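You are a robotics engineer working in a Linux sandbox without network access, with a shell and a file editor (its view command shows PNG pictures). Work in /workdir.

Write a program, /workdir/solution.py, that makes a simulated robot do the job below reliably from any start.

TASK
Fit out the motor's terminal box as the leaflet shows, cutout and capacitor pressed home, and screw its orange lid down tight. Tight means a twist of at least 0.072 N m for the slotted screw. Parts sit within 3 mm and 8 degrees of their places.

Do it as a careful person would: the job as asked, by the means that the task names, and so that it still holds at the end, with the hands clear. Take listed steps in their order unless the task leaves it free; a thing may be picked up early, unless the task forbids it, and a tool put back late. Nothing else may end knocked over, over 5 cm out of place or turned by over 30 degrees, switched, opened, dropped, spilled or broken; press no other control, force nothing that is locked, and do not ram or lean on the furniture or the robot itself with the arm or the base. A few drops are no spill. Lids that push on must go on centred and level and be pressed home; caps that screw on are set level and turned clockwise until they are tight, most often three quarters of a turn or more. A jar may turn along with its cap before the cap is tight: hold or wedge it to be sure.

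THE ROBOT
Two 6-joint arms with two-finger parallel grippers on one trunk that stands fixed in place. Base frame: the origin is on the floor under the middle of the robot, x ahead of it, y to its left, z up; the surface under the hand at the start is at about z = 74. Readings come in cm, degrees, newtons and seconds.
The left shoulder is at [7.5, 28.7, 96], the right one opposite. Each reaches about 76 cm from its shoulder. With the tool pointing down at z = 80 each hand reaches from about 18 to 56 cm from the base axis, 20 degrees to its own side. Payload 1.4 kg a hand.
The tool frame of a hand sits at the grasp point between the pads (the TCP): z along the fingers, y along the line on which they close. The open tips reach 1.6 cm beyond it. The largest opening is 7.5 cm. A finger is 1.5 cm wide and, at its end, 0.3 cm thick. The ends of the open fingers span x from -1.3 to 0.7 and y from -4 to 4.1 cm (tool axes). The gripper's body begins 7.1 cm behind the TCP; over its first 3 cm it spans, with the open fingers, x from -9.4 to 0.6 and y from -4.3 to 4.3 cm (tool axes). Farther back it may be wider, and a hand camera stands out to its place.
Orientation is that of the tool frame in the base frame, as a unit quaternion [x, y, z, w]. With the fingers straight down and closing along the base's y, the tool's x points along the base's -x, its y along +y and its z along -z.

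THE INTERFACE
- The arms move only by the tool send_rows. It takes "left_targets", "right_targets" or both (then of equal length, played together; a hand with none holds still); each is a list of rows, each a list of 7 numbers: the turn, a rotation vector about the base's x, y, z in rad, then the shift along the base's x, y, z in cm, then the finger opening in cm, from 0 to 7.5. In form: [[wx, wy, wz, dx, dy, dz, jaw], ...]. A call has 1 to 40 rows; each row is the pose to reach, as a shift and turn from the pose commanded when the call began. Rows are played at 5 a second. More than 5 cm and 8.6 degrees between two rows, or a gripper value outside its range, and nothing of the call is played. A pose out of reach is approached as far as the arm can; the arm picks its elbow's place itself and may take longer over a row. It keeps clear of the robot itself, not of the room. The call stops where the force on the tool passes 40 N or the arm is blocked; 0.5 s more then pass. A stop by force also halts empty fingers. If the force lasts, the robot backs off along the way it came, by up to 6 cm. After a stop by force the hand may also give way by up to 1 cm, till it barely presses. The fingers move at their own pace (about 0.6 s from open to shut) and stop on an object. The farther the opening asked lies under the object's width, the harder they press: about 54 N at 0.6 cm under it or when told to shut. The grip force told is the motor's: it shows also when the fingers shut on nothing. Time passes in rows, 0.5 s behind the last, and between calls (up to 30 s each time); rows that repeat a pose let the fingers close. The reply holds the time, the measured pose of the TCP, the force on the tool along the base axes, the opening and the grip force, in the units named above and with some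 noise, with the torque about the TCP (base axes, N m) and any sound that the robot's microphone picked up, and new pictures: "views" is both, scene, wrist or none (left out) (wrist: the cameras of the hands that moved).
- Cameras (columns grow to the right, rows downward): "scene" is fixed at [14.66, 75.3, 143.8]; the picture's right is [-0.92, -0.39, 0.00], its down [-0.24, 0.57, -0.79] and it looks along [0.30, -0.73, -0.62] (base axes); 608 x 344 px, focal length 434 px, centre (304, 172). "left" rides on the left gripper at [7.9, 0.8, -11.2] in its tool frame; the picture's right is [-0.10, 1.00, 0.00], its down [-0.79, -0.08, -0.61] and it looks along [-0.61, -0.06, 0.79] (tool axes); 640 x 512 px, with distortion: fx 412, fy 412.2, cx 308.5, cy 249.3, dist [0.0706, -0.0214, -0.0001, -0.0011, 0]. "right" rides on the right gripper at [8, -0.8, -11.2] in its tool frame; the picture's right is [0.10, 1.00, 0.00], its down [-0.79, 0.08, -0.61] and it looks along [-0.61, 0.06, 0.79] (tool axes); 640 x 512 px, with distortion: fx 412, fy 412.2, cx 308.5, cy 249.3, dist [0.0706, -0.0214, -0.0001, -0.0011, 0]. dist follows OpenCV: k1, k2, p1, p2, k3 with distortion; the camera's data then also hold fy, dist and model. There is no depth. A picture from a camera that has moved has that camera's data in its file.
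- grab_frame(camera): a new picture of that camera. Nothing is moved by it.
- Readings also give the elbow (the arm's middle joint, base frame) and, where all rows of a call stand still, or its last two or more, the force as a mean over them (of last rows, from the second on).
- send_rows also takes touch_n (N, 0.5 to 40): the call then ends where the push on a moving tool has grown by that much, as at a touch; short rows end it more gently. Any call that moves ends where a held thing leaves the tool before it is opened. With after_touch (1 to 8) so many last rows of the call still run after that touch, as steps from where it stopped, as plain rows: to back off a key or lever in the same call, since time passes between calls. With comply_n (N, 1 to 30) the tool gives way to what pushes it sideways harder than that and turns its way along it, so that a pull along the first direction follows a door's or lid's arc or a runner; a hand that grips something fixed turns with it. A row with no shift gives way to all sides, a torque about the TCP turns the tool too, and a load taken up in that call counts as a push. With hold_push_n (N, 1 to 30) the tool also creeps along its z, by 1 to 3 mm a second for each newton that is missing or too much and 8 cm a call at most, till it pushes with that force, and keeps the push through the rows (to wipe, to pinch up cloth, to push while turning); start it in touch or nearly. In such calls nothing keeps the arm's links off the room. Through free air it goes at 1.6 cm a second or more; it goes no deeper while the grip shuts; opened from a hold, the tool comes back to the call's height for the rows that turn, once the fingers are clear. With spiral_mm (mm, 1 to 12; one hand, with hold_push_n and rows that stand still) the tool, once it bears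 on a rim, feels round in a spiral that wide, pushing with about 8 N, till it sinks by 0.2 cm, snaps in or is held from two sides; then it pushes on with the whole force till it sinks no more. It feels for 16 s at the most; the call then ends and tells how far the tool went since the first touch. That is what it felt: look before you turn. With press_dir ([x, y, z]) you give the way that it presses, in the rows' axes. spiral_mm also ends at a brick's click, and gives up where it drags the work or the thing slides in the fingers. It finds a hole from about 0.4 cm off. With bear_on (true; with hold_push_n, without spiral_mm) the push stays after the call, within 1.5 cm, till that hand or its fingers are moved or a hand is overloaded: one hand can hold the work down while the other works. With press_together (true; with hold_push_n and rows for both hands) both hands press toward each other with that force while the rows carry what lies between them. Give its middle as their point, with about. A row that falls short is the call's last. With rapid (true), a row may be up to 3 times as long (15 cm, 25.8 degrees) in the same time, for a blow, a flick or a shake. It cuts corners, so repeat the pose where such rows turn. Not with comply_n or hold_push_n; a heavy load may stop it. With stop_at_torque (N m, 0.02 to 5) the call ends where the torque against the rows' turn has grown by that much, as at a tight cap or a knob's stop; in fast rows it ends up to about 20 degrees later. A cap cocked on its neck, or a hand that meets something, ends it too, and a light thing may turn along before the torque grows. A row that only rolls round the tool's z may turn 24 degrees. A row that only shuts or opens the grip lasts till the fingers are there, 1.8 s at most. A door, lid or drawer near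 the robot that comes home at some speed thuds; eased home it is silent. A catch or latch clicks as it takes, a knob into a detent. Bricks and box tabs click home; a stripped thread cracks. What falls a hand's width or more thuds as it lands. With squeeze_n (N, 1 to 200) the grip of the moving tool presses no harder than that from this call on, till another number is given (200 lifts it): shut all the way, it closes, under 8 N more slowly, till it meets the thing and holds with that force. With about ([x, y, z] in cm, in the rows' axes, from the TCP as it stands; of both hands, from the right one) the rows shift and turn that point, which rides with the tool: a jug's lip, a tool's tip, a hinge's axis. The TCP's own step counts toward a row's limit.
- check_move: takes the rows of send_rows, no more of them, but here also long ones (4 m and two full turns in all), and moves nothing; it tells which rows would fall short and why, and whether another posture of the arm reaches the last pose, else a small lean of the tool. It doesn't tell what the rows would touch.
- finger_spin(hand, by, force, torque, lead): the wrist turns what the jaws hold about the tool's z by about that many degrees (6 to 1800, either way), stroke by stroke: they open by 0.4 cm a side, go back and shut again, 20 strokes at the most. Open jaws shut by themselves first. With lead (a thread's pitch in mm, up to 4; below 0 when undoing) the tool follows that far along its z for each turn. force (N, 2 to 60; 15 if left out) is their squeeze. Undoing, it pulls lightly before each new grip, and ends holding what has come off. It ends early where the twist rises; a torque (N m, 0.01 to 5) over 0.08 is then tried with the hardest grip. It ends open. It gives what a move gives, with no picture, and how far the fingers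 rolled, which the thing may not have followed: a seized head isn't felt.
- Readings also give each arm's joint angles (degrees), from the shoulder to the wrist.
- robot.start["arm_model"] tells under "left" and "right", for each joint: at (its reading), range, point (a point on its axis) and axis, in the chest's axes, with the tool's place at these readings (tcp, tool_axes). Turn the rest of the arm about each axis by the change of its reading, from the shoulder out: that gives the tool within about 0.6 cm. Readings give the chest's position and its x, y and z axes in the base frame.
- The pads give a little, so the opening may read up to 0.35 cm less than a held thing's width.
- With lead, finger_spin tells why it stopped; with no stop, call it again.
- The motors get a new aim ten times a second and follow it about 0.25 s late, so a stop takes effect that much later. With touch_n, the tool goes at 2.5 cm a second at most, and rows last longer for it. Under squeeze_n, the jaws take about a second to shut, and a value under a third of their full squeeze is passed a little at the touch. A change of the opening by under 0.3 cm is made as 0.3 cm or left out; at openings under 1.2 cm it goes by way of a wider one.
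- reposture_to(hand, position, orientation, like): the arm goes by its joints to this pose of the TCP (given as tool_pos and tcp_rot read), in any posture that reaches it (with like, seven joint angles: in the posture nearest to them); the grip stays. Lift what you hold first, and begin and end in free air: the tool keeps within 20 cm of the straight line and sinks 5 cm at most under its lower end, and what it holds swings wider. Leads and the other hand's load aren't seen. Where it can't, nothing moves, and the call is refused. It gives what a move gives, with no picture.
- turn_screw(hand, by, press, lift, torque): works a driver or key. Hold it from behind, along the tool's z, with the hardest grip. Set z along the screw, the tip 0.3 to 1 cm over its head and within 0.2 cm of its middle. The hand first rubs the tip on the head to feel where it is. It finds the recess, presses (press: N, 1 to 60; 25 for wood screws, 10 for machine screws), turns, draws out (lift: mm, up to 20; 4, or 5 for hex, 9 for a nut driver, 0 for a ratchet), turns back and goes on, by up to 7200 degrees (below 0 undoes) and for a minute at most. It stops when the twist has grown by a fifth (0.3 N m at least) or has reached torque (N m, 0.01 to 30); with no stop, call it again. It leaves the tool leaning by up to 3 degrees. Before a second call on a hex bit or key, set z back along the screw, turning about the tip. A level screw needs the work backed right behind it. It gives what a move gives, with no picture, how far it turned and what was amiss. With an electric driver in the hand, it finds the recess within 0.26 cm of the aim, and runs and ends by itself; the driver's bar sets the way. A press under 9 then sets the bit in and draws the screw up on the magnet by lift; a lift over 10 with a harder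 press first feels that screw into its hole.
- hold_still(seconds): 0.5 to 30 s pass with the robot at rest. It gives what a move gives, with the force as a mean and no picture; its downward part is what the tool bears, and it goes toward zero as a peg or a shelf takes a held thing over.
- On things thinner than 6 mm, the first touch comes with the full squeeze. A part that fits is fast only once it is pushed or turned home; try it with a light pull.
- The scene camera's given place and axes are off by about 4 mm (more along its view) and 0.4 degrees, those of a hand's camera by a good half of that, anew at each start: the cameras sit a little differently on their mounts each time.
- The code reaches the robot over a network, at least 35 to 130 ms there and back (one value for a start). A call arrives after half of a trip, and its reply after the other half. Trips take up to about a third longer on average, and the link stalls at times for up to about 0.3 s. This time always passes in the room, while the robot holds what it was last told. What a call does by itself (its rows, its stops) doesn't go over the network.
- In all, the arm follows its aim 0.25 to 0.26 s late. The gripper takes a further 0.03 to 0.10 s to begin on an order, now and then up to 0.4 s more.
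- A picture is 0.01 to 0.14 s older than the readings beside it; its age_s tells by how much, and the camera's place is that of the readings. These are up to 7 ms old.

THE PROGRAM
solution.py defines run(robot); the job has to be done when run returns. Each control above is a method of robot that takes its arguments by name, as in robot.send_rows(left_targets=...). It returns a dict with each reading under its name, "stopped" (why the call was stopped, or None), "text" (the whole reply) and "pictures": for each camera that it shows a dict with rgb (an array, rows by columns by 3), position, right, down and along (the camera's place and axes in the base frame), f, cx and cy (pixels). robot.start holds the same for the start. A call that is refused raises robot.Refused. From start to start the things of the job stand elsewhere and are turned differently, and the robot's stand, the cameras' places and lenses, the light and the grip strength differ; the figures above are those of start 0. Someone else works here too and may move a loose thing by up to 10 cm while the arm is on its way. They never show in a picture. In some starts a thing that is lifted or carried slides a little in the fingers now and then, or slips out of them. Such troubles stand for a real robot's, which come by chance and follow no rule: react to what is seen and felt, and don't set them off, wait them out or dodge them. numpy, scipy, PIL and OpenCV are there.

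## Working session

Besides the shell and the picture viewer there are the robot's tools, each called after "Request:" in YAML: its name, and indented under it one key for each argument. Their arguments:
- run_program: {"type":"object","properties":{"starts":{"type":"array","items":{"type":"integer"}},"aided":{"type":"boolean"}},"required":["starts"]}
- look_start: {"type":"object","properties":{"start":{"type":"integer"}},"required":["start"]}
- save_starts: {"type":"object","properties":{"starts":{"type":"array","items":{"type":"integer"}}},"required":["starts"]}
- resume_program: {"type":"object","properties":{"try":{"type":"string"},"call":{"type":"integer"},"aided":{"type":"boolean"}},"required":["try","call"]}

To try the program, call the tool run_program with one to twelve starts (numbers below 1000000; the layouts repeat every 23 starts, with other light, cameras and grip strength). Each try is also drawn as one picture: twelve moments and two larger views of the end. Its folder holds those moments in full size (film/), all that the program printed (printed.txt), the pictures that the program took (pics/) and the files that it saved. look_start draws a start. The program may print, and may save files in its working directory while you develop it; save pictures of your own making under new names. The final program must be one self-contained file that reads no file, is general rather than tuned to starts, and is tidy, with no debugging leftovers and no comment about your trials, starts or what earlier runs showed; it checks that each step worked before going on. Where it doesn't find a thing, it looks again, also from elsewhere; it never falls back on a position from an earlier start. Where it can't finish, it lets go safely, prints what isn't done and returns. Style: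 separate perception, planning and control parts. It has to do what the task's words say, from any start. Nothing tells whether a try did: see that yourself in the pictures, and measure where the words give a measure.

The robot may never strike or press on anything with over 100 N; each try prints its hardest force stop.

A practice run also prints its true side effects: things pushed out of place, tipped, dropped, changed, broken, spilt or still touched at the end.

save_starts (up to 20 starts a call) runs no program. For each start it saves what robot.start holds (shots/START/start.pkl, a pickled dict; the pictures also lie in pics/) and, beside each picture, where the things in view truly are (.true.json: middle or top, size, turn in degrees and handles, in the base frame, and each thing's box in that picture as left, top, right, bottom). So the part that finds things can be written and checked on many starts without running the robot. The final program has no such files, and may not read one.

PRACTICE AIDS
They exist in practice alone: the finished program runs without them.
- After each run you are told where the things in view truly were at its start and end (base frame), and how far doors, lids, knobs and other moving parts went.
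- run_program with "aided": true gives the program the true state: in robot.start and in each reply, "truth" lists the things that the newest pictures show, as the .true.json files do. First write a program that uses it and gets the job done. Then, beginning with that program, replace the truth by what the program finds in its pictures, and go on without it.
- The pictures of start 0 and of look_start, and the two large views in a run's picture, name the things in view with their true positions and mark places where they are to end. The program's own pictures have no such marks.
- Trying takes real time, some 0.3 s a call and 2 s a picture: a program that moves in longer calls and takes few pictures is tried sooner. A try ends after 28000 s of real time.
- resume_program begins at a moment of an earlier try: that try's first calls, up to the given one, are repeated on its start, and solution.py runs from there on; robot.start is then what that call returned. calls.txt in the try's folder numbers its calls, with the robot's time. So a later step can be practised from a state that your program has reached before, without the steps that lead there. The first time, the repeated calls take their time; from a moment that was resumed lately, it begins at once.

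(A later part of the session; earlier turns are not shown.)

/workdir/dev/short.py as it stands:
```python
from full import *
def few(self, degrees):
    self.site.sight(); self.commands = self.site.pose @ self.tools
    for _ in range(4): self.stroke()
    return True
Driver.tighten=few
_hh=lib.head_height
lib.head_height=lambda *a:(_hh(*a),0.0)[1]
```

```bash
cd /workdir; ls; ls src dev tools; wc -l src/*; cat tools/mode.sh; cat solution.py
```

```text
dev
pics
runs
shots
solution.py
src
start0
tmp
tools
dev:
__pycache__
akin.py
bias.py
boxba.py
boxobs.py
caldbg.py
calls.py
chain.py
cmdtrack.py
edge.py
errfit.py
errfit2.py
ex.py
exp1.py
exp10.py
exp11.py
exp12.py
exp13.py
exp14.py
exp15.py
exp16.py
exp17.py
exp18.py
exp19.py
exp2.py
exp20.py
exp21.py
exp22.py
exp23.py
exp24.py
exp25.py
exp26.py
exp27.py
exp3.py
exp4.py
exp5.py
exp6.py
exp7.py
exp8.py
exp9.py
findtest.py
fingerfit.py
fitbox.py
fric.py
full.py
hard.py
hard2.py
harness.py
heldset.py
kin.py
leaf.py
leaf2.py
lib.py
lidba.py
measure.py
mounts.py
partba.py
plantest.py
plat.py
refresh.py
run1.py
s6.py
sag.py
sag2.py
sag3.py
short.py
showmap.py
sv.py
t1.py
t2.py
t3.py
t4.py
t5.py
t6.py
t7.py
t8.py
tracer.py
vis0.py
why.py
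why2.py

src:
00_header.txt
10_geometry.py
20_shapes.py
25_parts.py
30_vision.py
35_finding.py
37_bench.py
40_planning.py
50_control.py
60_job.py
70_fitting.py
80_steps.py

tools:
__pycache__
build.py
mode.sh
plot.py
sheet.py
snaps.py
sub.py
     8 src/00_header.txt
   192 src/10_geometry.py
   192 src/20_shapes.py
    93 src/25_parts.py
   228 src/30_vision.py
   119 src/35_finding.py
   360 src/37_bench.py
   551 src/40_planning.py
   164 src/50_control.py
   240 src/60_job.py
   421 src/70_fitting.py
   184 src/80_steps.py
  2752 total
#!/bin/bash
printf "import sys; sys.path.insert(0,'/workdir/dev')\nfrom $1 import run\n" > /workdir/solution.py
import sys; sys.path.insert(0,'/workdir/dev')
from short import run
```

```bash
cd /workdir; cat src/70_fitting.py
```

```text
class Load:
    """A part in a hand: its grip is its pose in the tool's frame."""

    def __init__(self, hand, part, grip, width):
        self.hand, self.part, self.grip, self.width = hand, part, grip, width

    def felt(self):
        return -0.36 < self.hand.opening - self.width < 0.25

    def like(self, grip):
        return angle_between(self.grip, grip) < 5 and np.linalg.norm((self.grip - grip)[:3, 3]) < 0.3

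    def easiest(self, stations, space, nearer=0.0):
        """The station at which the part is best let go as it is held now, with the fingers allowed nearer to things."""
        eased = [Station(station.pose, station.spare, station.rise, station.touch - nearer) for station in stations]
        return easiest_stop(eased, space, self.grip, self.width)

    def check(self, view, screens=(), least=2.0):
        """Makes sure that the part is still held; returns whether it has moved by more than least pixels."""
        fit = fit_held(view, self.part, self.grip, screens)
        if not self.felt() or fit.share < 0.45:
            raise Trouble(f"the {self.part.name} is not in the fingers as it should be")
        before = view.tool @ self.grip
        ends = np.array([self.part.low, self.part.high])
        moved = np.abs(view.project(ends, fit.pose) - view.project(ends, before)).max() > least
        if moved:
            self.grip = inverse(view.tool) @ fit.pose
        return moved


class Site:
    """The box, or the lid once it is on, as one arm's camera last saw it, with the parts that are in it."""

    def __init__(self, hand, pose, placed):
        self.hand, self.pose = hand, pose
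        self.shape = CLOSED_BOX if any(part is LID for part, _ in placed) else BOX
        self.parts = [(part.shape, seat) for part, seat in placed if self.shape is BOX or part is SCREW]

    def screens(self):
        return [(shape, self.pose @ seat) for shape, seat in self.parts + [(self.shape, np.eye(4))]]

    def sight(self, held=()):
        """Takes a picture and fits the site's pose to it; held lists shapes and their grips."""
        return self.fit_to(self.hand.look(), held)

    def fit_to(self, view, held=()):
        screens = self.screens()[:-1] + [(shape, view.tool @ grip) for shape, grip in held]
        start = best_shift(view, self.shape, self.pose, 1.2, screens)
        self.fit = fit_shape(view, self.shape, start, belief(0.7, 0.5), (7, 5, 3, 2, 2), screens=screens)
        if self.fit.share < 0.45 or self.fit.count < 25:
            raise Trouble("the box does not look as expected")
        self.pose = self.fit.pose
        return view


class Approach:
    """A held part on its way to a seat. Offsets are those of its lowest point, in the site's axes."""

    def __init__(self, load, site, station, space, rng):
        self.load, self.hand, self.site, self.station, self.space, self.rng = load, load.hand, site, station, space, rng
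        self.seating, self.doubt, self.first_grip = SEATINGS[load.part], None, load.grip
        self.seat = shift(z=-self.seating.release) @ inverse(site.pose) @ station.pose

    def tool(self, offset):
        return self.site.pose @ shift(*offset) @ self.seat @ inverse(self.load.grip)

    def offset(self):
        foot = [self.load.part.low * Z]
        return (apply(inverse(self.site.pose) @ self.hand.pose @ self.load.grip, foot) - apply(self.seat, foot))[0]

    def sight(self):
        view = self.site.sight([(self.load.part.shape, self.load.grip)])
        if self.load.check(view, self.site.screens()) or self.doubt is None:
            sight = unit((view.tool @ self.load.grip - view.pose)[:3, 3]) @ self.site.pose[:3, :3]
            self.doubt = Doubt(sight, self.rng)
            if not (self.load.like(self.first_grip) or self.load.easiest([self.station], self.space, 0.3)):
                raise Trouble(f"the {self.load.part.name} has slid too far in the fingers")

    def shake_in(self):
        """Pushes straight down on a part that is part of the way in, and rocks it a little."""
        for newtons in (3, 6):
            here = self.offset()
            for sway in (0.25 * X, -0.25 * X, 0.25 * Y, -0.25 * Y, 0 * Z):
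                self.hand.bear(self.tool(here + sway - 0.3 * Z), (self.site.pose @ self.seat)[:3, 3], newtons, 1)
            if self.offset()[2] < self.seating.inside - 0.25:
                break
        self.sight()

    def find_way_in(self, tries=30):
        """Touches down lightly till the part sinks past the height at which a miss is stopped, correcting the
        command each time by a share of the miss that the camera saw. Returns the command for the seat."""
        seating, entry = self.seating, max(self.seating.ledges)
        self.hand.reach(self.tool((0, 0, entry + 0.7)), 0.3)
        self.sight()
        aim, doubt = np.zeros(3), None
        for count in range(tries):
            if doubt is not self.doubt:
                doubt, command, since = self.doubt, self.tool(aim), count
            command[2, 3] = self.tool(aim)[2, 3]
            self.hand.dip(command, *((entry + 0.7, seating.trial) if count > since else (entry + 1, entry + 0.5)))
            self.sight()
            if seating.inside <= (self.offset() - aim)[2] < entry - 0.2 and np.linalg.norm(self.offset()[:2]) < 0.5:
                self.shake_in()
            last, miss = aim, self.offset() - aim
            aside = np.linalg.norm(miss[:2])
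            if miss[2] < seating.inside and aside < 0.5 and abs(miss[1]) < seating.slack * (1 + count / 10):
                return command
            if miss[2] >= seating.inside and count > since:
                self.doubt.stopped_at(self.offset(), seating.ledges)
                aim, miss = self.doubt.aim(self.rng), miss * min(1.0, 0.5 / aside)
            command[:3, 3] += self.site.pose[:3, :3] @ (aim - last - max(0.4, 1 / (1 + 0.4 * (count - since))) * miss)
        raise Trouble(f"the {self.load.part.name} does not go in")

    def lower(self, command):
        """Lowers the part that has found its way in, and pushes on it."""
        if self.seating.push:
            heights = np.arange(self.seating.trial, -0.1, -0.3)
            self.hand.follow([self.hand.arm.solve(shift(z=z) @ command) for z in (*heights, -0.1)])
        for newtons in np.arange(3, self.seating.push + 1, 3):
            if not self.hand.snapped:
                self.hand.bear(shift(z=-0.1) @ command, (self.site.pose @ self.seat)[:3, 3], newtons)
        self.hand.ease()

    def go_in(self):
        self.sight()
        self.lower(self.find_way_in())


class Covering(Approach):
    """The lid on its way onto the box. It hides the box, which is therefore sighted from beside it."""

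    def lookouts(self):
        """Offsets at which the box is in sight: on both sides of it where the arm can get there."""
        offsets = np.array([(x, 0, self.seating.above) for x in (-5.5, 5.5, -4, 4)])
        tools = np.array([self.tool(offset) for offset in offsets])
        cost = sum(self.space.work_cost(shift(z=z) @ tools, self.load.width) for z in (0, 1))
        if not np.isfinite(cost).any():
            raise Trouble("the box cannot be seen past the lid")
        return offsets[np.isfinite(cost)][:2]

    def aim_from(self, lookouts):
        poses = []
        for offset in lookouts:
            self.hand.reach(self.tool(offset + Z))
            self.hand.dip(self.tool(offset), 1, 0)
            self.sight()
            poses.append(self.site.pose)
        self.site.pose = poses[0] @ from_twist(twist(inverse(poses[0]) @ poses[-1]) / 2)
        self.hand.reach(self.tool(self.seating.above * Z))

    def hover(self):
        """The command that brings the lid right over the box, as it lies in the fingers after that."""
        for _ in range(4):
            command = self.hand.land(self.tool(0 * Z), 1.7, 0.9)
            if not self.load.check(self.hand.look()):
                return command
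        raise Trouble("the lid keeps sliding in the fingers")

    def set_on(self, command):
        """Lowers the lid till its lips are between the walls, and a little to one side if they land on these."""
        asides, aim = itertools.cycle((0.1, -0.1, 0.2, -0.2, 0.0)), 0.0
        for count in range(14):
            self.hand.dip(command, 1.5, self.seating.trial)
            x, y, z = self.offset()
            inside = z < self.seating.inside + 0.005 * count
            if inside and abs(y) < self.seating.slack * (1 + count / 6):
                return
            aim = x if inside else next(asides) if abs(x - aim) < 0.06 else aim
            command = shift(*self.site.pose[:3, :3] @ (0.7 * (aim - x), -0.7 * y, 0)) @ command
        raise Trouble("the lid does not go onto the box")

    def go_in(self):
        self.load.check(self.hand.look())
        self.aim_from(self.lookouts())
        self.set_on(self.hover())


class Driver:
    """Turns one screw home with the fingertips, stroke by stroke."""

    def __init__(self, site, hole, tools):
        self.site, self.hand, self.hole, self.tools = site, site.hand, hole, tools
        self.commands, self.sure = None, 0

    def miss(self):
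        """How far the fingertips are from where a stroke begins."""
        return (apply(self.hand.pose, [TIP_Z * Z]) - apply(self.site.pose @ self.tools[0], [TIP_Z * Z]))[0]

    def take_hold(self):
        """Comes down around the head and shuts the fingers on it; the camera checks the first landings."""
        hand = self.hand
        for count in range(8):
            hand.dip(self.commands[0], STROKE_LIFT, -STROKE_PRESS)
            if self.sure < 2 or np.linalg.norm(self.miss()[:2]) > 0.15:
                self.site.sight()
                miss = self.miss()
                self.commands[:, :2, 3] -= (0.8 if count == self.sure == 0 else 0.5) * miss[:2]
                self.commands[:, 2, 3] = (self.site.pose @ self.tools)[:, 2, 3]
                self.sure = self.sure + 1 if np.linalg.norm(miss[:2]) < 0.12 else 0
                if np.linalg.norm(miss[:2]) > 0.2:
                    continue
            hand.set_jaw(0)
            if 0.6 < hand.opening < 1.1:
                return
            self.sure = 0
            hand.set_jaw(STROKE_OPENING)
        raise Trouble("a screw's head cannot be gripped")

    def stroke(self):
        """One turn and the way back; returns the degrees turned and whether the twist ended the turn."""
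        hand, tight = self.hand, False
        self.take_hold()
        postures = hand.arm.solve(shift(z=-STROKE_PRESS) @ self.commands)
        try:
            hand.follow([*postures[1:], postures[-1]], stop_at_torque=TIGHT_TORQUE)
        except Stopped as stop:
            tight, self.sure = "torque" in str(stop), min(self.sure, 1)
        reached = int(np.argmin(np.linalg.norm(postures - hand.posture, axis=1)))
        turned, held = 5.0 * reached, hand.opening > 0.6
        hand.set_jaw(STROKE_OPENING)
        hand.follow(hand.arm.solve(shift(z=STROKE_LIFT) @ self.commands[[reached, *range(reached, -1, -1)]]))
        return turned * held, tight and held and turned < 45

    def tighten(self, degrees):
        """Strokes till the twist has stopped two of them in a row; False if these degrees don't lead to that."""
        self.site.sight()
        self.commands, stops = self.site.pose @ self.tools, 0
        while degrees > 0 and stops < 2:
            turned, tight = self.stroke()
            degrees, stops = degrees - max(turned, 30), stops + 1 if tight else 0
        return stops == 2


class Fitter(Workcell):
    """Takes the parts from the bench and puts them into their places."""

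    def touch_down(self, hand, thing, grasp):
        """Sets the open fingertips on the bench, which tells how far away that is, and then around a thing."""
        command = thing.pose @ grasp
        for count in range(6):
            hand.dip(command, 1.5, -0.6)
            thing.pose = pose = find_at_fingertips(hand.look(), thing)
            miss = (pose @ grasp - hand.pose)[:2, 3]
            if np.linalg.norm(miss) < 0.1 + 0.03 * count:
                return
            command = frame((pose @ grasp)[:3, :3], (*(command[:2, 3] + miss / (1 + 0.3 * count)), (pose @ grasp)[2, 3]))
        raise Trouble(f"the fingers do not get around the {thing.part.name}")

    def pick(self, thing, move):
        hand, part = self.hands[move.hand], thing.part
        hand.jaw = move.opening
        self.travel(hand, hand.arm.solve(shift(z=BENCH_RISE) @ thing.pose @ move.tool))
        pose = find_again(hand.look(), thing)
        if pose is None:
            if thing.on_box():
                self.lose(thing)
            raise Trouble(f"the {part.name} is no longer where it was")
        thing.pose = pose
        if part is SCREW:
            self.touch_down(hand, thing, move.tool)
        else:
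            hand.settle(shift(z=0.8) @ pose @ move.tool, (0.1, 0.1, 0.3), 3)
            hand.reach(pose @ move.tool, 0.3)
        self.load = self.pinch_askew(hand, thing, move) if move.askew else self.grip_squarely(hand, thing, move)
        if not self.load.felt():
            self.let_go(BENCH_RISE, BENCH_SPARE)
            raise Trouble(f"the fingers did not close on the {part.name} as they should")
        self.loose.remove(thing)
        hand.reach(shift(z=BENCH_RISE) @ hand.pose)
        hand.rest()
        if not move.askew:
            self.load.check(hand.look(), least=0.0)

    def grip_squarely(self, hand, thing, move):
        grip = move.grip.copy()
        grip[[0, 2], 3] = (inverse(hand.pose) @ thing.pose)[[0, 2], 3]
        hand.set_jaw(0)
        return Load(hand, thing.part, grip, move.width)

    def pinch_askew(self, hand, thing, move):
        """Shuts the jaws while the tool sinks, so that the lower finger stays down."""
        posture = hand.arm.solve(shift(z=-move.sink - 0.3 * (thing.part is not LID)) @ hand.pose)
        hand.jaw = (move.opening + move.width) / 2
        hand.send([hand.command + posture - hand.posture], 0.2)
        hand.set_jaw(0)
        return Load(hand, thing.part, move.grip, max(hand.opening, 0.7))

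    def let_go(self, rise, spare):
        hand, width = self.load.hand, max(self.load.width, self.load.hand.opening)
        hand.set_jaw(width + spare)
        self.load = None
        hand.reach(shift(z=rise) @ hand.pose, 0.3)
        hand.rest()

    def free_stop(self):
        """The station on the bench at which the held part is set down most easily."""
        load, space = self.load, self.space(self.load.hand)
        stops = bench_stops(load.part, range(min(len(load.part.rests), len(FLAT_RESTS))), space, self.clutter, self.box)
        tight = [Station(stop.pose, 0.5, stop.rise, -0.3) for stop in stops]
        for options in (stops, tight, [any_way_up(stop, load.part, load.grip, load.width) for stop in stops]):
            stop = load.easiest(options, space)
            if stop:
                return stop
        raise Missing(f"there is no room to set the {load.part.name} down")

    def put_down(self, station=None):
        """Sets the held part down on the bench: at this station if the part lies well in the fingers for that."""
        load, hand = self.load, self.load.hand
        for _ in range(3):
            station, grip = station or self.free_stop(), load.grip
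            self.travel(hand, hand.arm.solve(shift(z=station.rise) @ station.pose @ inverse(grip)))
            with contextlib.suppress(Trouble):
                load.check(hand.look())
            if not load.felt():
                raise Trouble(f"the {load.part.name} has slipped out of the fingers")
            if load.like(grip) or load.easiest([station], self.space(hand), 0.4):
                break
            station = None
        else:
            raise Trouble(f"the {load.part.name} keeps sliding in the fingers")
        hand.reach(shift(z=-0.7) @ station.pose @ inverse(load.grip), 0.15)
        hand.ease()
        rest = int(np.argmax([rest[2, :3] @ station.pose[2, :3] for rest in load.part.rests]))
        self.loose.append(Thing(load.part, rest, hand.pose @ load.grip))
        self.let_go(station.rise, station.spare)

    def site(self, hand):
        return Site(hand, self.box, self.placed)

    def insert(self, station):
        """Sets the held part into its seat and lets go; returns the site as last seen, and the seat."""
        hand, kind = self.load.hand, Covering if self.load.part is LID else Approach
        approach = kind(self.load, self.site(hand), station, self.space(hand), self.rng)
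        self.travel(hand, hand.arm.solve(approach.tool(approach.seating.above * Z)))
        hand.snapped = False
        approach.go_in()
        self.let_go(station.rise, station.spare)
        return approach.site, approach.seat

    def poise(self, place, newtons, opening, yaws):
        """Brings the fingertips over a place in the box's frame. Returns the hand, the tool's pose with them at
        the place, and where that is."""
        plan = plan_press([self.space(hand) for hand in self.usable], self.box @ shift(*place), newtons, opening, yaws)
        if plan is None:
            raise Missing("the fingertips cannot get to it")
        hand, tool = self.hands[plan[0]], inverse(self.box) @ plan[1]
        hand.jaw, site = opening, self.site(hand)
        self.travel(hand, hand.arm.solve(shift(z=3) @ self.box @ tool))
        site.sight()
        hand.settle(shift(z=0.9) @ site.pose @ tool, (0.08, 0.08, 0.2), 3)
        return hand, site.pose @ tool, apply(site.pose, [place])[0]

    def centre_capacitor(self, seat):
        """Slides the capacitor along its clips by shutting the fingers lightly on its two ends."""
        hand, tool, _ = self.poise(seat[:3, 3] + 0.7 * Z, 0, FULL_OPENING, (0, 180))
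        hand.settle(tool, (0.15, 0.06, 0.15), 3)
        hand.set_jaw(2 * CAPACITOR.high[1] - 0.2, 5)
        hand.set_jaw(FULL_OPENING)
        hand.reach(shift(z=3) @ tool, 0.3)

    def press_home(self, part, seat):
        """Presses on a part's top with the fingertips, harder and harder till it is heard to snap."""
        opening, sunk = (1.4, 0.25) if part is CAPACITOR else (0.0, 0.0)
        yaws = [yaw for yaw in range(0, 360, 10) if not opening or abs(wrap(yaw - 90, 180)) <= 30]
        hand, tool, top = self.poise(seat[:3, 3] + (part.high - sunk) * Z, HARDEST_PRESS, opening, yaws)
        hand.snapped = False
        hand.reach(shift(z=-0.25) @ tool, 0.15)
        with contextlib.suppress(Stopped):
            for newtons in np.arange(4, HARDEST_PRESS + 1, 3):
                if not hand.snapped:
                    hand.bear(shift(z=-0.25) @ tool, top, newtons)
        hand.follow([hand.arm.solve(tool)], 0.5)
        hand.reach(shift(z=3) @ tool, 0.3)
        return hand.snapped

    def goals(self, part, seats):
        """The stations at which a part is let go over these seats."""
        seating, (spare, touch) = SEATINGS[part], {LID: (1.2, 0.1), SCREW: (0.7, 0.0)}.get(part, (0.5, 0.1))
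        return [Station(self.box @ shift(z=seating.release) @ s, spare, seating.above - seating.release, touch) for s in seats]

    def plan(self, thing, goals):
        """The first move that brings a loose part towards one of the goals, or None."""
        part, spaces = thing.part, [self.space(hand, thing) for hand in self.usable]
        stops = functools.partial(bench_stops, part, range(thing.rest % len(FLAT_RESTS) + 1), spaces[0], self.clutter, self.box)
        moves = plan_moves(part, on_bench(part, thing.pose), goals, stops, spaces)
        return moves[0] if moves else plan_fetch(thing, stops(), spaces, self.rng)

    def next_move(self, thing, goals):
        """Plans a move. Where there is none, more looks clear the map, and then its margins are cut."""
        views = []
        for self.clutter.slack in (0.0, 0.0, 0.7, 1.5):
            move = self.plan(thing, goals)
            if move:
                return move
            views.append(self.look_at(thing.pose[:3, 3], 25, views))
            self.study(views[-1:])
        raise Missing(f"the {thing.part.name} lies where it cannot be gripped")

    def target(self, move, goals):
        """The station that a move can end at, given how the part truly lies in the fingers; or None."""
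        if self.load.like(move.grip):
            return move.target
        stations, nearer = (goals, 0.12) if move.final else ([move.target], 0.4)
        return self.load.easiest(stations, self.space(self.load.hand), nearer)

    def recover(self):
        """After trouble: lifts the hand clear and, if it still holds a part, sets that down on the bench."""
        for hand in self.out:
            with contextlib.suppress(Stopped):
                if not self.load and hand.jaw < hand.opening - 0.3:
                    hand.set_jaw(hand.opening + 0.8)
                hand.lead = np.zeros(6)
                hand.reach(shift(z=np.clip(RIM_Z + 5 - hand.pose[2, 3], 0, 3)) @ hand.pose, 0.3)
                hand.rest()
        if self.load and self.load.hand.opening > 0.25:
            self.put_down()
        elif self.load:
            self.lost.append(self.load.hand.pose[:3, 3])
            self.load = None
```

```bash
cd /workdir; cat src/80_steps.py
```

```text
class Job(Fitter):
    """The leaflet's steps, each tried till it is seen to have worked."""

    def __init__(self, robot):
        super().__init__(robot)
        self.holes = [frame(pos=hole + LID_PLATE * Z) for hole in HOLES]

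    def persist(self, step, tries=8):
        """Does a step, and starts it over after any trouble that may be mended."""
        for attempt in range(tries):
            try:
                if attempt:
                    self.recover()
                return step()
            except Trouble as trouble:
                if isinstance(trouble, Missing) or attempt == tries - 1:
                    raise
                print(f"Trying again: {trouble}.")
            finally:
                if self.clutter:
                    self.clutter.slack = 0.0

    def look_over(self):
        self.persist(self.survey, 3)
        self.map_bench(list(PARTS) + [SCREW] * (len(self.holes) - 1))

    def bring(self, part, seats):
        """Fetches a part, if need be by way of other places on the bench, and sets it into one of the seats."""
        goals = self.goals(part, seats)
        for _ in range(6):
            thing = self.locate(part)
            move = self.next_move(thing, goals)
            self.pick(thing, move)
            station = self.target(move, goals)
            if station and move.final:
                return self.insert(station)
            self.put_down(station)
        raise Trouble(f"the {part.name} does not get any nearer to its place")

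    def sightings_of(self, place, distance, count=3, **wishes):
        """Pictures of a place in the box's frame from several sides, each with the site fitted to it."""
        views = []
        for _ in range(count):
            views.append(self.look_at(apply(self.box, [place])[0], distance, views, **wishes))
            site = self.site(self.hands[views[-1].hand])
            with contextlib.suppress(Trouble):
                yield site.fit_to(views[-1]), site

    def seated(self, part, site, seat):
        """How far a part is from its seat, in a picture by the hand that set it or else from elsewhere. Pictures
        that show it near its seat have to outnumber those that show it well away."""
        votes, tolerance = 0, {CAPACITOR: (0.3, 0.8, 0.45), SCREW: (0.45, 0.45, 0.6)}.get(part, (0.3, 0.3, 0.45))
        for view, site in itertools.chain([(site.sight(), site)], self.sightings_of(seat[:3, 3], 18, 4)):
            pose = find_seated(view, part, site.pose @ seat, site.screens())
            if pose is not None:
                offset = (inverse(site.pose) @ pose - seat)[:3, 3]
                miss = np.linalg.norm(offset / tolerance)
                votes += int(miss < 1) - int(miss > 1.5)
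                if votes > 0:
                    return offset
        self.lost.append(self.box[:3, 3])
        raise Trouble(f"the {part.name} is not in its place")

    def install(self, part):
        site, seat = self.bring(part, part.seats)
        snapped, offset = site.hand.snapped, self.seated(part, site, seat)
        self.placed.append((part, seat))
        return seat, offset, snapped

    def fit(self, part):
        seat, offset, snapped = self.persist(functools.partial(self.install, part))
        off_centre = itertools.chain([abs(offset[1]) > 0.15], itertools.repeat(True))

        def press():
            if part is CAPACITOR and next(off_centre):
                self.centre_capacitor(seat)
            if not self.press_home(part, seat):
                raise Trouble(f"the {part.name} has not snapped home")

        if SEATINGS[part].snaps and not snapped:
            self.persist(press, 4)

    def lid_offset(self):
        """The lid's pose in the box's frame, seen from the side; None if no picture shows it on the box."""
        views = []
        for _ in range(4):
            views.append(self.look_at(self.box[:3, 3] - Z, 22, views, self.box[:3, 0], 72, apply(self.box, WALLS.points)))
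            offset = lid_on_box(views[-1], self.box)
            if offset is not None:
                return offset
        return None

    def cover(self):
        """Puts the lid on, and lifts and sets it again till its holes are over the box's."""
        aim = np.eye(4)
        for count in range(6):
            _, seat = self.bring(LID, [aim @ seat for seat in LID.seats])
            self.placed.append((LID, np.eye(4)))
            offset = self.lid_offset()
            if offset is not None and abs(offset[1, 3]) < LID_PLAY + 0.02 * count and offset[2, 3] < LID_LIP / 2:
                return
            self.placed.pop()
            self.loose.append(Thing(LID, 0, self.box))
            self.loose[-1].pose = self.box @ (np.eye(4) if offset is None else offset)
            aim = aim if offset is None or abs(offset[1, 3]) > 0.25 else shift(y=-0.7 * offset[1, 3]) @ aim
        raise Trouble("the lid does not sit squarely on the box")

    def screw_in(self, hole):
        """The entry of the screw that stands in a hole, among the placed parts; or None."""
        return next((p for p in self.placed if p[0] is SCREW and np.allclose(hole[:2, 3], p[1][:2, 3])), None)

    def start_screw(self):
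        free = [hole for hole in self.holes if not self.screw_in(hole)]
        site, seat = self.bring(SCREW, [hole @ turn for hole in free for turn in SCREW.seats])
        self.seated(SCREW, site, seat @ shift(z=SCREW_STANDS))
        self.placed.append((SCREW, seat @ shift(z=SCREW_STANDS)))

    def screw_height(self, hole):
        """How high a screw's head stands over the lid, seen from the side; None if no picture shows it."""
        for view, site in self.sightings_of(hole[:3, 3], 15, along=self.box[:3, 1], steepest=65):
            height = head_height(view, site.pose @ hole, site.screens())
            if height is not None:
                return height
        return None

    def tighten(self, hole):
        screw = self.screw_in(hole)
        if screw is None:
            raise Missing("there is no screw in this hole")
        others = [entry for entry in self.placed if entry is not screw]
        self.placed = others
        try:
            plan = plan_strokes([self.space(hand) for hand in self.usable], (self.box @ hole)[:3, 3])
            if plan is None:
                raise Missing("the screw cannot be reached for turning")
            hand = self.hands[plan[0]]
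            hand.jaw = STROKE_OPENING
            self.travel(hand, hand.arm.solve(shift(z=STROKE_LIFT + 1) @ plan[1][0]))
            tight = Driver(self.site(hand), hole, inverse(self.box) @ plan[1]).tighten(1.4 * SCREW_TURN)
            hand.reach(shift(z=1.5) @ hand.pose)
            height = self.screw_height(hole)
        finally:
            self.placed = others + [screw]
        if not tight or height is None or height > SCREW_SEATED + 0.15:
            raise Trouble("a screw is not yet tight on the lid")
        self.placed = others + [(SCREW, hole @ shift(z=SCREW_SEATED))]

    def steps(self):
        """Each step's name, the step, and whether the later ones depend on it."""
        yield "look over the bench", self.look_over, True
        for part in FITTINGS:
            yield f"fit the {part.name}", functools.partial(self.fit, part), True
        yield "put the lid on", functools.partial(self.persist, self.cover), True
        for number in range(len(self.holes)):
            yield f"set screw {number + 1}", functools.partial(self.persist, self.start_screw), False
        for number in (0, 3, 1, 2):
            turn = functools.partial(self.tighten, self.holes[number])
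            yield f"tighten the screw in hole {number + 1}", functools.partial(self.persist, turn, 4), False

    def withdraw(self):
        """Sets down what a hand still holds and takes both arms away from the work."""
        for step in (self.recover, *(functools.partial(self.park, hand) for hand in self.hands.values())):
            try:
                self.persist(step, 3)
            except Trouble as trouble:
                print(f"While withdrawing: {trouble}.")


def run(robot):
    job, undone, blocked = Job(robot), [], False
    for name, step, needed in job.steps():
        try:
            if not blocked:
                step()
                continue
        except Trouble as trouble:
            print(f"Could not {name}: {trouble}.")
            job.withdraw()
            blocked = needed or job.load is not None
        undone.append(name)
    job.withdraw()
    print("Not done: " + "; ".join(undone) + "." if undone else "The box is fitted out and its lid is screwed down.")
```

```bash
cd /workdir; cat src/50_control.py src/60_job.py
```

```text
# ======================================================================================
# Control of one arm. Poses and postures are true ones: the readings corrected by the calibration.
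# ======================================================================================

PLAY, STRAIGHTEST_ELBOW = np.radians([1.1, 28.0])


class Trouble(Exception):
    """A step went wrong in a way that looking again and starting over may mend."""


class Stopped(Trouble):
    """The robot ended a call early."""


class Missing(Trouble):
    """A part was not found, or something else is wrong that starting over will not mend."""


class Hand:
    def __init__(self, robot, name):
        self.robot, self.name = robot, name
        self.told, self.arm, self.mount, self.wood = Arm(name), Arm(name), CAMERA_MOUNT[name], None
        self.snapped, self.anchored = False, True
        self.take(robot.start)
        self.command, self.lead = self.read.copy(), np.zeros(6)
        self.jaw = float(np.clip(self.opening, 0, FULL_OPENING))

    def take(self, reply):
        """Fuses the rounded joint angles and the rounded tool pose of a reply."""
        name, side = self.name, 1 if self.name == "left" else -1
        angles = np.radians(reply[name + "_joint angles"])[[0, 1, 3, 4, 5, 6]]
        joints = (angles - (0, 0, 0, 0, np.pi / 2, 0)) * (-side, 1, 1, 1, side, side)
        tool = frame(Rotation.from_quat(reply[name + "_tcp_rot"]).as_matrix(), reply[name + "_tool_pos"])
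        model = self.told.forward(joints)
        miss = np.r_[log_rot(tool[:3, :3] @ model[:3, :3].T), tool[:3, 3] - model[:3, 3], np.zeros(6)]
        scale = np.r_[[1e-3] * 3, [7e-3] * 3, [6e-4] * 6]
        rows = np.vstack([self.told.jacobian(joints), np.eye(6)]) / scale[:, None]
        self.read = joints + np.linalg.lstsq(rows, miss / scale, rcond=None)[0]
        self.opening, self.force = reply[name + "_opening"], np.array(reply[name + "_force"])
        self.reply = reply

    @property
    def posture(self):
        return self.read + self.arm.error(self.read)

    @property
    def pose(self):
        return self.arm.forward(self.posture)

    def play(self, commands, jaws, **options):
        """Plays one row for each command (joint angles as they are read)."""
        origin, tools = self.told.forward(self.command), self.told.forward(np.array(commands))
        rows = np.c_[log_rot(tools[:, :3, :3] @ origin[:3, :3].T), tools[:, :3, 3] - origin[:3, 3], jaws]
        try:
            self.take(self.robot.send_rows(**{self.name + "_targets": rows.tolist()}, **options))
        except self.robot.Refused as refusal:
            raise Stopped(f"a move was refused ({refusal})") from refusal
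        self.command, self.jaw = commands[-1], jaws[-1]
        self.snapped |= "snap" in self.reply["text"] or "click" in self.reply["text"]
        if self.reply["stopped"] or "out of reach" in self.reply["text"]:
            reason = self.reply["stopped"] or f"a pose was out of the {self.name} arm's reach"
            self.anchor()
            raise Stopped(reason)

    def anchor(self):
        """Commands the pose that is read. Rows count from the commanded pose, which a stop leaves unknown."""
        self.command, self.lead, self.anchored = self.read.copy(), np.zeros(6), False
        tool = self.told.forward(self.command)
        pose = {"position": tool[:3, 3].tolist(), "orientation": Rotation.from_matrix(tool[:3, :3]).as_quat().tolist()}
        with contextlib.suppress(self.robot.Refused):
            self.take(self.robot.reposture_to(hand=self.name, like=list(self.reply[self.name + "_joint angles"]), **pose))
            self.anchored = not self.reply["stopped"]

    def send(self, commands, pace=1.0, **options):
        """Goes through commands, split into rows of a length that the robot takes. The elbow is kept bent, as a
        stretched arm neither keeps its course nor reads forces well."""
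        rows, last = [], self.command
        for command in commands:
            command = command + max(STRAIGHTEST_ELBOW - command[2], 0) * np.array([0, -0.5, 1, -0.5, 0, 0])
            probe = self.told.forward(last + (command - last) * np.linspace(0, 1, 9)[:, None])
            length = np.linalg.norm(np.diff(probe[:, :3, 3], axis=0), axis=1).max() * 8 / 3.5
            turn = max(angle_between(probe[:-1], probe[1:]).max() * 8 / 8.0, np.degrees(np.abs(command - last).max()) / 9.0)
            count = int(max(length, turn) / pace) + 1
            rows += [last + (command - last) * k / count for k in range(1, count + 1)]
            last = command
        for first in range(0, len(rows), 20):
            self.play(rows[first : first + 20], [self.jaw] * len(rows[first : first + 20]), **options)

    def rest(self, rows=2):
        self.send([self.command] * rows)

    def follow(self, postures, pace=1.0, **options):
        self.send([q - self.arm.error(q - self.arm.offsets) + self.lead for q in postures], pace, **options)

    def reach(self, pose, pace=0.5, **options):
        """Goes straight to a pose."""
        here = self.pose
        turn, way = log_rot(pose[:3, :3] @ here[:3, :3].T), pose[:3, 3] - here[:3, 3]
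        count = int(max(np.linalg.norm(way) / 3.0, np.degrees(np.linalg.norm(turn)) / 6.0) / pace) + 1
        shares = np.arange(1, count + 1) / count
        poses = np.array([frame(exp_rot(s * turn) @ here[:3, :3], here[:3, 3] + s * way) for s in shares])
        self.follow(self.arm.solve(poses), **options)

    def settle(self, pose, tolerance=(0.08, 0.08, 0.2), tries=4, point=(0, 0, TIP_Z)):
        """Goes to a pose in free air and corrects the command till the arm has come to rest close to it."""
        goal = self.arm.solve(pose)
        for _ in range(tries):
            self.reach(pose)
            miss = (apply(pose, [point]) - apply(self.pose, [point]))[0]
            if np.all(np.abs(miss) < tolerance) and angle_between(pose, self.pose) < 1.0:
                return True
            self.lead = np.clip(self.lead + 0.7 * (goal - self.posture), -0.08, 0.08)
        return False

    def dip(self, pose, high, low):
        """Rises to one height over a pose and comes straight down to another. Every joint comes in from the same
        side each time, so that friction and play shift the landing by the same amount."""
        line = self.arm.solve(np.array([shift(z=z) @ pose for z in np.linspace(high, low, int((high - low) / 0.25) + 2)]))
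        way = (line[0] - line[-1]) / (high - low)
        aside = np.where(way > 0, 1, -1) * np.maximum(PLAY - 0.7 * np.abs(way), 0) * (1, 0.3, 0, 0, 1, 1)
        self.lead = np.zeros(6)
        self.follow([line[0], line[0] + aside, line[0] + aside, line[0] + 0.3 * aside, line[0], *line, line[-1]])

    def land(self, pose, high, low, tries=6):
        """Dips over a pose till the readings say that the tool is right above it; returns the pose commanded."""
        command = pose
        for count in range(tries):
            self.dip(command, high, low)
            miss = twist(inverse(self.pose) @ shift(z=low) @ pose)
            if np.linalg.norm(miss * (6, 6, 6, 1, 1, 0.4)) < 0.05 + 0.015 * count:
                break
            command = command @ from_twist(miss / (1 + 0.3 * count))
        return command

    def bear(self, pose, point, newtons, rows=2):
        """Pushes straight down at a point: each joint is commanded on by as much as it gives under that load."""
        posture = self.arm.solve(pose)
        self.follow([posture + self.arm.give(posture, point, newtons)] * rows, 0.5)

    def ease(self):
        """Takes back whatever the arm presses with."""
        self.lead = np.zeros(6)
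        self.follow([self.posture], 0.5)

    def set_jaw(self, opening, squeeze=200):
        self.jaw = float(np.clip(opening, 0, FULL_OPENING))
        self.send([self.command], squeeze_n=squeeze)

    def look(self):
        view = View(self.robot.grab_frame(camera=self.name)["pictures"][self.name])
        view.read = self.told.solve(view.pose @ inverse(CAMERA_MOUNT[self.name]))
        view.hand, view.opening = self.name, self.opening
        return self.place(view)

    def place(self, view):
        """Gives one of this hand's views the camera pose that the present calibration implies."""
        view.tool = self.arm.forward(view.read + self.arm.error(view.read))
        view.pose, view.wood = view.tool @ self.mount, self.wood
        view.blind = view.paint(finger_shape(view.opening, np.vstack([FINGER, FINGER_ROOT[1:]])), view.tool, 3)
        view.blind[BODY_ROW:] = True
        return view


# ======================================================================================
# The job.
# ======================================================================================

PARKED = {"left": np.radians([50, -25, 105, 70, 0, 0]), "right": np.radians([-50, -25, 105, 70, 0, 0])}
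ABOVE_ALL = TABLE_Z + 22
HARDEST_PRESS, TIGHT_TORQUE, STROKE_PRESS = 37, 0.12, 0.25


class Workcell:
    """The two arms and all that is known about the bench; moves the arms through free air and looks."""

    def __init__(self, robot):
        self.robot, self.rng = robot, np.random.default_rng(0)
        self.hands = {name: Hand(robot, name) for name in HANDS}
        self.usable, self.out = list(self.hands.values()), list(self.hands.values())
        self.box, self.clutter, self.scene = None, None, None
        self.loose, self.placed, self.views, self.sightings = [], [], [], {}
        self.load, self.lost = None, []

    def space(self, hand, without=None, planned=True):
        """The room for a hand, with the other arm parked or, if not planned ahead, where it is."""
        other = next(h for h in self.hands.values() if h is not hand)
        things = arm_obstacles(other.arm, PARKED[other.name] if planned else other.posture, FULL_OPENING)
        if self.box is not None:
            things += motor_obstacles(self.box)
        if self.clutter is None:
            return Space(hand.arm, things, ABOVE_ALL)
        things += [o for part, seat in self.placed for o in part_obstacles(part, self.box @ seat)]
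        things += [o for thing in self.loose if thing is not without for o in part_obstacles(thing.part, thing.pose)]
        return Space(hand.arm, things + [self.clutter])

    def drive(self, hand, posture):
        if not hand.anchored:
            hand.anchor()
        balls = hand_balls(hand.name, max(hand.jaw, hand.opening))
        if self.load and self.load.hand is hand:
            balls = np.vstack([balls, carried_balls(self.load.part, self.load.grip)])
        path = plan_path(self.space(hand, planned=False), hand.posture, posture, balls, self.rng)
        if path is None:
            raise Trouble(f"no free path for the {hand.name} arm")
        hand.lead = np.zeros(6)
        hand.follow([*path[1:], posture, posture, posture])

    def park(self, hand):
        if hand in self.out:
            self.drive(hand, PARKED[hand.name])
            self.out.remove(hand)

    def travel(self, hand, posture):
        """Moves a hand to a posture, with the other one out of the way."""
        for other in [h for h in self.out if h is not hand]:
            self.park(other)
        self.out = [hand]
        self.drive(hand, posture)

    def visit(self, hand, postures):
        """Takes a picture from each of the postures that can be reached."""
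        hand.jaw, views = FULL_OPENING, []
        for posture in tour(postures, hand.posture):
            try:
                self.travel(hand, posture)
            except Trouble:
                continue
            views.append(hand.look())
        return views

    def view_box(self, hand, count):
        space, middle = self.space(hand), self.box[:3, 3] - Z
        for distances in ((21, 32), (30, 45)):
            postures, cost = viewpoints(space, middle, distances, self.rng, 55, keep=1500)
            if len(postures) > 10:
                break
        used = [view.read for view, fit in self.sightings.items() if fit and view.hand == hand.name]
        self.views += self.visit(hand, spread_out(postures, cost, count, used))

    def calibrate(self):
        """Fits both arms' models and the box's pose to all pictures so far."""
        for hand in self.hands.values():
            own = [view for view in self.views if view.hand == hand.name]
            if len(own) > 2:
                hand.mount = find_mount(own[-12:])
        for view in self.views:
            if view not in self.sightings:
                fit = sight_box(self.hands[view.hand].place(view))
                self.sightings[view] = fit and Fit(inverse(view.pose) @ fit.pose, fit.information)
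        seen = {view: fit for view, fit in self.sightings.items() if fit}
        if not seen:
            raise Trouble("the terminal box is not where it was seen")
        poses = np.array([view.pose @ fit.pose for view, fit in seen.items()])
        apart = np.linalg.norm(poses[:, None, :3, 3] - poses[:, :3, 3], axis=2) + angle_between(poses[:, None], poses) / 3
        middle = int(apart.sum(1).argmin())
        seen = dict(item for item, near in zip(seen.items(), apart[middle] < 12) if near)
        self.box = frame(rz(heading(poses[middle, :3, 0])), (*poses[middle, :2, 3], RIM_Z))
        rows = [(view.hand, view.read, self.hands[view.hand].mount @ fit.pose, fit) for view, fit in seen.items()]
        arms, self.box, misses = calibrate(rows, self.box)
        for hand in self.hands.values():
            hand.arm = arms[hand.name]
            hand.wood = wood_colour([view for view in self.views if view.hand == hand.name], self.box)
        for view in self.views:
            self.hands[view.hand].place(view)
        good = [row[0] for row, miss in zip(rows, misses) if miss < 6]
        self.usable = [hand for hand in self.hands.values() if good.count(hand.name) > 1]
        return misses

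    def find_box(self):
        """Looks for the box with the scene camera and, if that doesn't show it, with the hands' cameras."""
        self.scene = View(self.robot.grab_frame(camera="scene")["pictures"]["scene"])
        score, pose = max((search_box(v) for v in (self.scene, View(self.robot.start["pictures"]["scene"]))), key=first)
        for bearing in (0, -35, 35, -70, 70):
            for hand in self.hands.values():
                if score > 0.45:
                    self.box = pose
                    return
                self.views += self.visit(hand, [np.radians([bearing, -15, 85, 70, 0, 0])])
                score, pose = search_box(self.views[-1])
        raise Trouble("the terminal box was not found")

    def bench_points(self, spacing=4.0, radius=44.0):
        steps = np.arange(-radius, radius + 1, spacing)
        points = np.array([(x, y, 0) for x in steps for y in steps if np.hypot(x, y) < radius])
        points += (*self.box[:2, 3], TABLE_Z)
        reach = np.min([np.linalg.norm(points[:, :2] - base[:2], axis=1) for base in ARM_BASE.values()], 0)
        return points[(reach < 78) & (points[:, 0] > -15)]

    def lenses(self):
        return {view.hand: view for view in self.views if view.opening > FULL_OPENING - 0.5}

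    def survey(self):
        for hand in self.hands.values():
            self.park(hand)
        self.find_box()
        for hand in self.hands.values():
            self.view_box(hand, 5)
        self.calibrate()
        spaces = [self.space(hand) for hand in self.usable]
        sweep = plan_sweep(spaces, self.lenses(), self.views, self.bench_points(), self.box, self.rng)
        for hand in sorted(self.usable, key=lambda h: h not in self.out):
            self.views += self.visit(hand, sweep[hand.name])
        self.calibrate()

    def map_bench(self, wanted):
        self.clutter, self.loose = Clutter(self.box), []
        self.take_stock(self.study(self.views), wanted)

    def study(self, views):
        """Enters pictures into the map, and returns the groups of spots that they show."""
        spots = []
        for view in views:
            self.clutter.carve(view)
            spots += find_spots(view, self.box)
        self.clutter.rebuild()
        return group_spots([spot for spot in spots if self.clutter.on_top(spot.place)])

    def take_stock(self, groups, wanted):
        found = assign([g for g in groups if not any(thing.shows_as(g[0]) for thing in self.loose)], wanted, self.box)
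        for thing in found:
            self.clutter.explained[thing] = self.clutter.footprint(thing.part.shape, thing.pose)
        self.clutter.rebuild()
        self.loose += found
        return found

    def look_at(self, place, distance, earlier=(), along=None, steepest=50.0, show=None):
        """A picture of a place from a side unlike those of earlier ones. If possible it is taken along a level
        direction, either way, and shows some given points past the fingers."""

        def judge(lens, cameras):
            sights = unit(place - cameras[:, :3, 3])
            cost = sum(3 * np.exp(-8 * np.sum((sights - unit(place - view.pose[:3, 3])) ** 2, 1)) for view in earlier)
            if along is not None:
                cost -= 8 * np.minimum(np.abs(sights @ along), 0.9 * np.sin(np.radians(steepest)))
            if show is not None:
                cost += 8 * np.mean(~lens.sees(lens.lens(apply(inverse(cameras), show)), 10), 1)
            return cost

        for distances in ((distance, 1.3 * distance), (1.3 * distance, 2 * distance), (2 * distance, 2 * distance + 20)):
            options = []
            for hand in self.usable:
                own = functools.partial(judge, self.lenses()[hand.name])
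                postures, cost = viewpoints(self.space(hand), place, distances, self.rng, steepest, own)
                cost += 0.01 * np.linalg.norm((postures - hand.posture) * JOINT_REACH, axis=1) + 0.4 * (hand not in self.out)
                options += [(cost[k], hand, postures[k]) for k in np.argsort(cost)[:2]]
            for _, hand, posture in sorted(options, key=first):
                seen = self.visit(hand, [posture])
                if seen:
                    return seen[0]
        raise Trouble(f"no view of {np.round(place[:2])} can be had")

    def inspect(self, thing):
        """Looks at a loose part from close by till it is clear how it lies; returns whether it is still there."""
        part, views, spots, seen = thing.part, [], [], None
        if thing.on_box():
            return True
        for _ in range(4):
            along = thing.pose[:3, 1] if part is CAPACITOR else None
            views.append(self.look_at(thing.pose[:3, 3], max(17, 3.2 * part.radius), views, along))
            spots += [g[0] for g in self.study(views[-1:]) if thing.shows_as(g[0])]
            seen = spots and recognise(sorted(spots, key=lambda spot: -spot.clearness), part, self.box)
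            if seen and seen.score > 0.6 and seen.lead > (0.1 if part is CAPACITOR else 0.03):
                break
            if not seen and len(views) > 1:
                break
        if not seen or seen.score < 0.55:
            self.lose(thing)
            return False
        thing.rest, thing.pose = seen.rest, seen.pose
        return True

    def lose(self, thing):
        self.loose.remove(thing)
        self.lost.append(thing.pose[:3, 3])
        self.clutter.explained.pop(thing, None)
        self.clutter.rebuild()

    def search(self, part):
        """Looks for a part around the place where something was lost, and then all over the bench."""
        views = []
        while self.lost:
            place = np.array([*self.lost.pop()[:2], TABLE_Z])
            for _ in range(3):
                with contextlib.suppress(Trouble):
                    views.append(self.look_at(place, 28, views))
                if self.take_stock(self.study(views), [part]):
                    return
        sweep = plan_sweep([self.space(h) for h in self.usable], self.lenses(), views, self.bench_points(), self.box, self.rng)
        for hand in sorted(self.usable, key=lambda h: h not in self.out):
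            views += self.visit(hand, sweep[hand.name])
        self.take_stock(self.study(views), [part])

    def locate(self, part):
        """A loose part of this kind that has just been seen from close by."""
        for searches in range(4):
            if searches:
                self.search(part)
            for thing in sorted((t for t in self.loose if t.part is part), key=lambda t: -t.score):
                if self.inspect(thing):
                    return thing
        raise Missing(f"no {part.name} was found")
```

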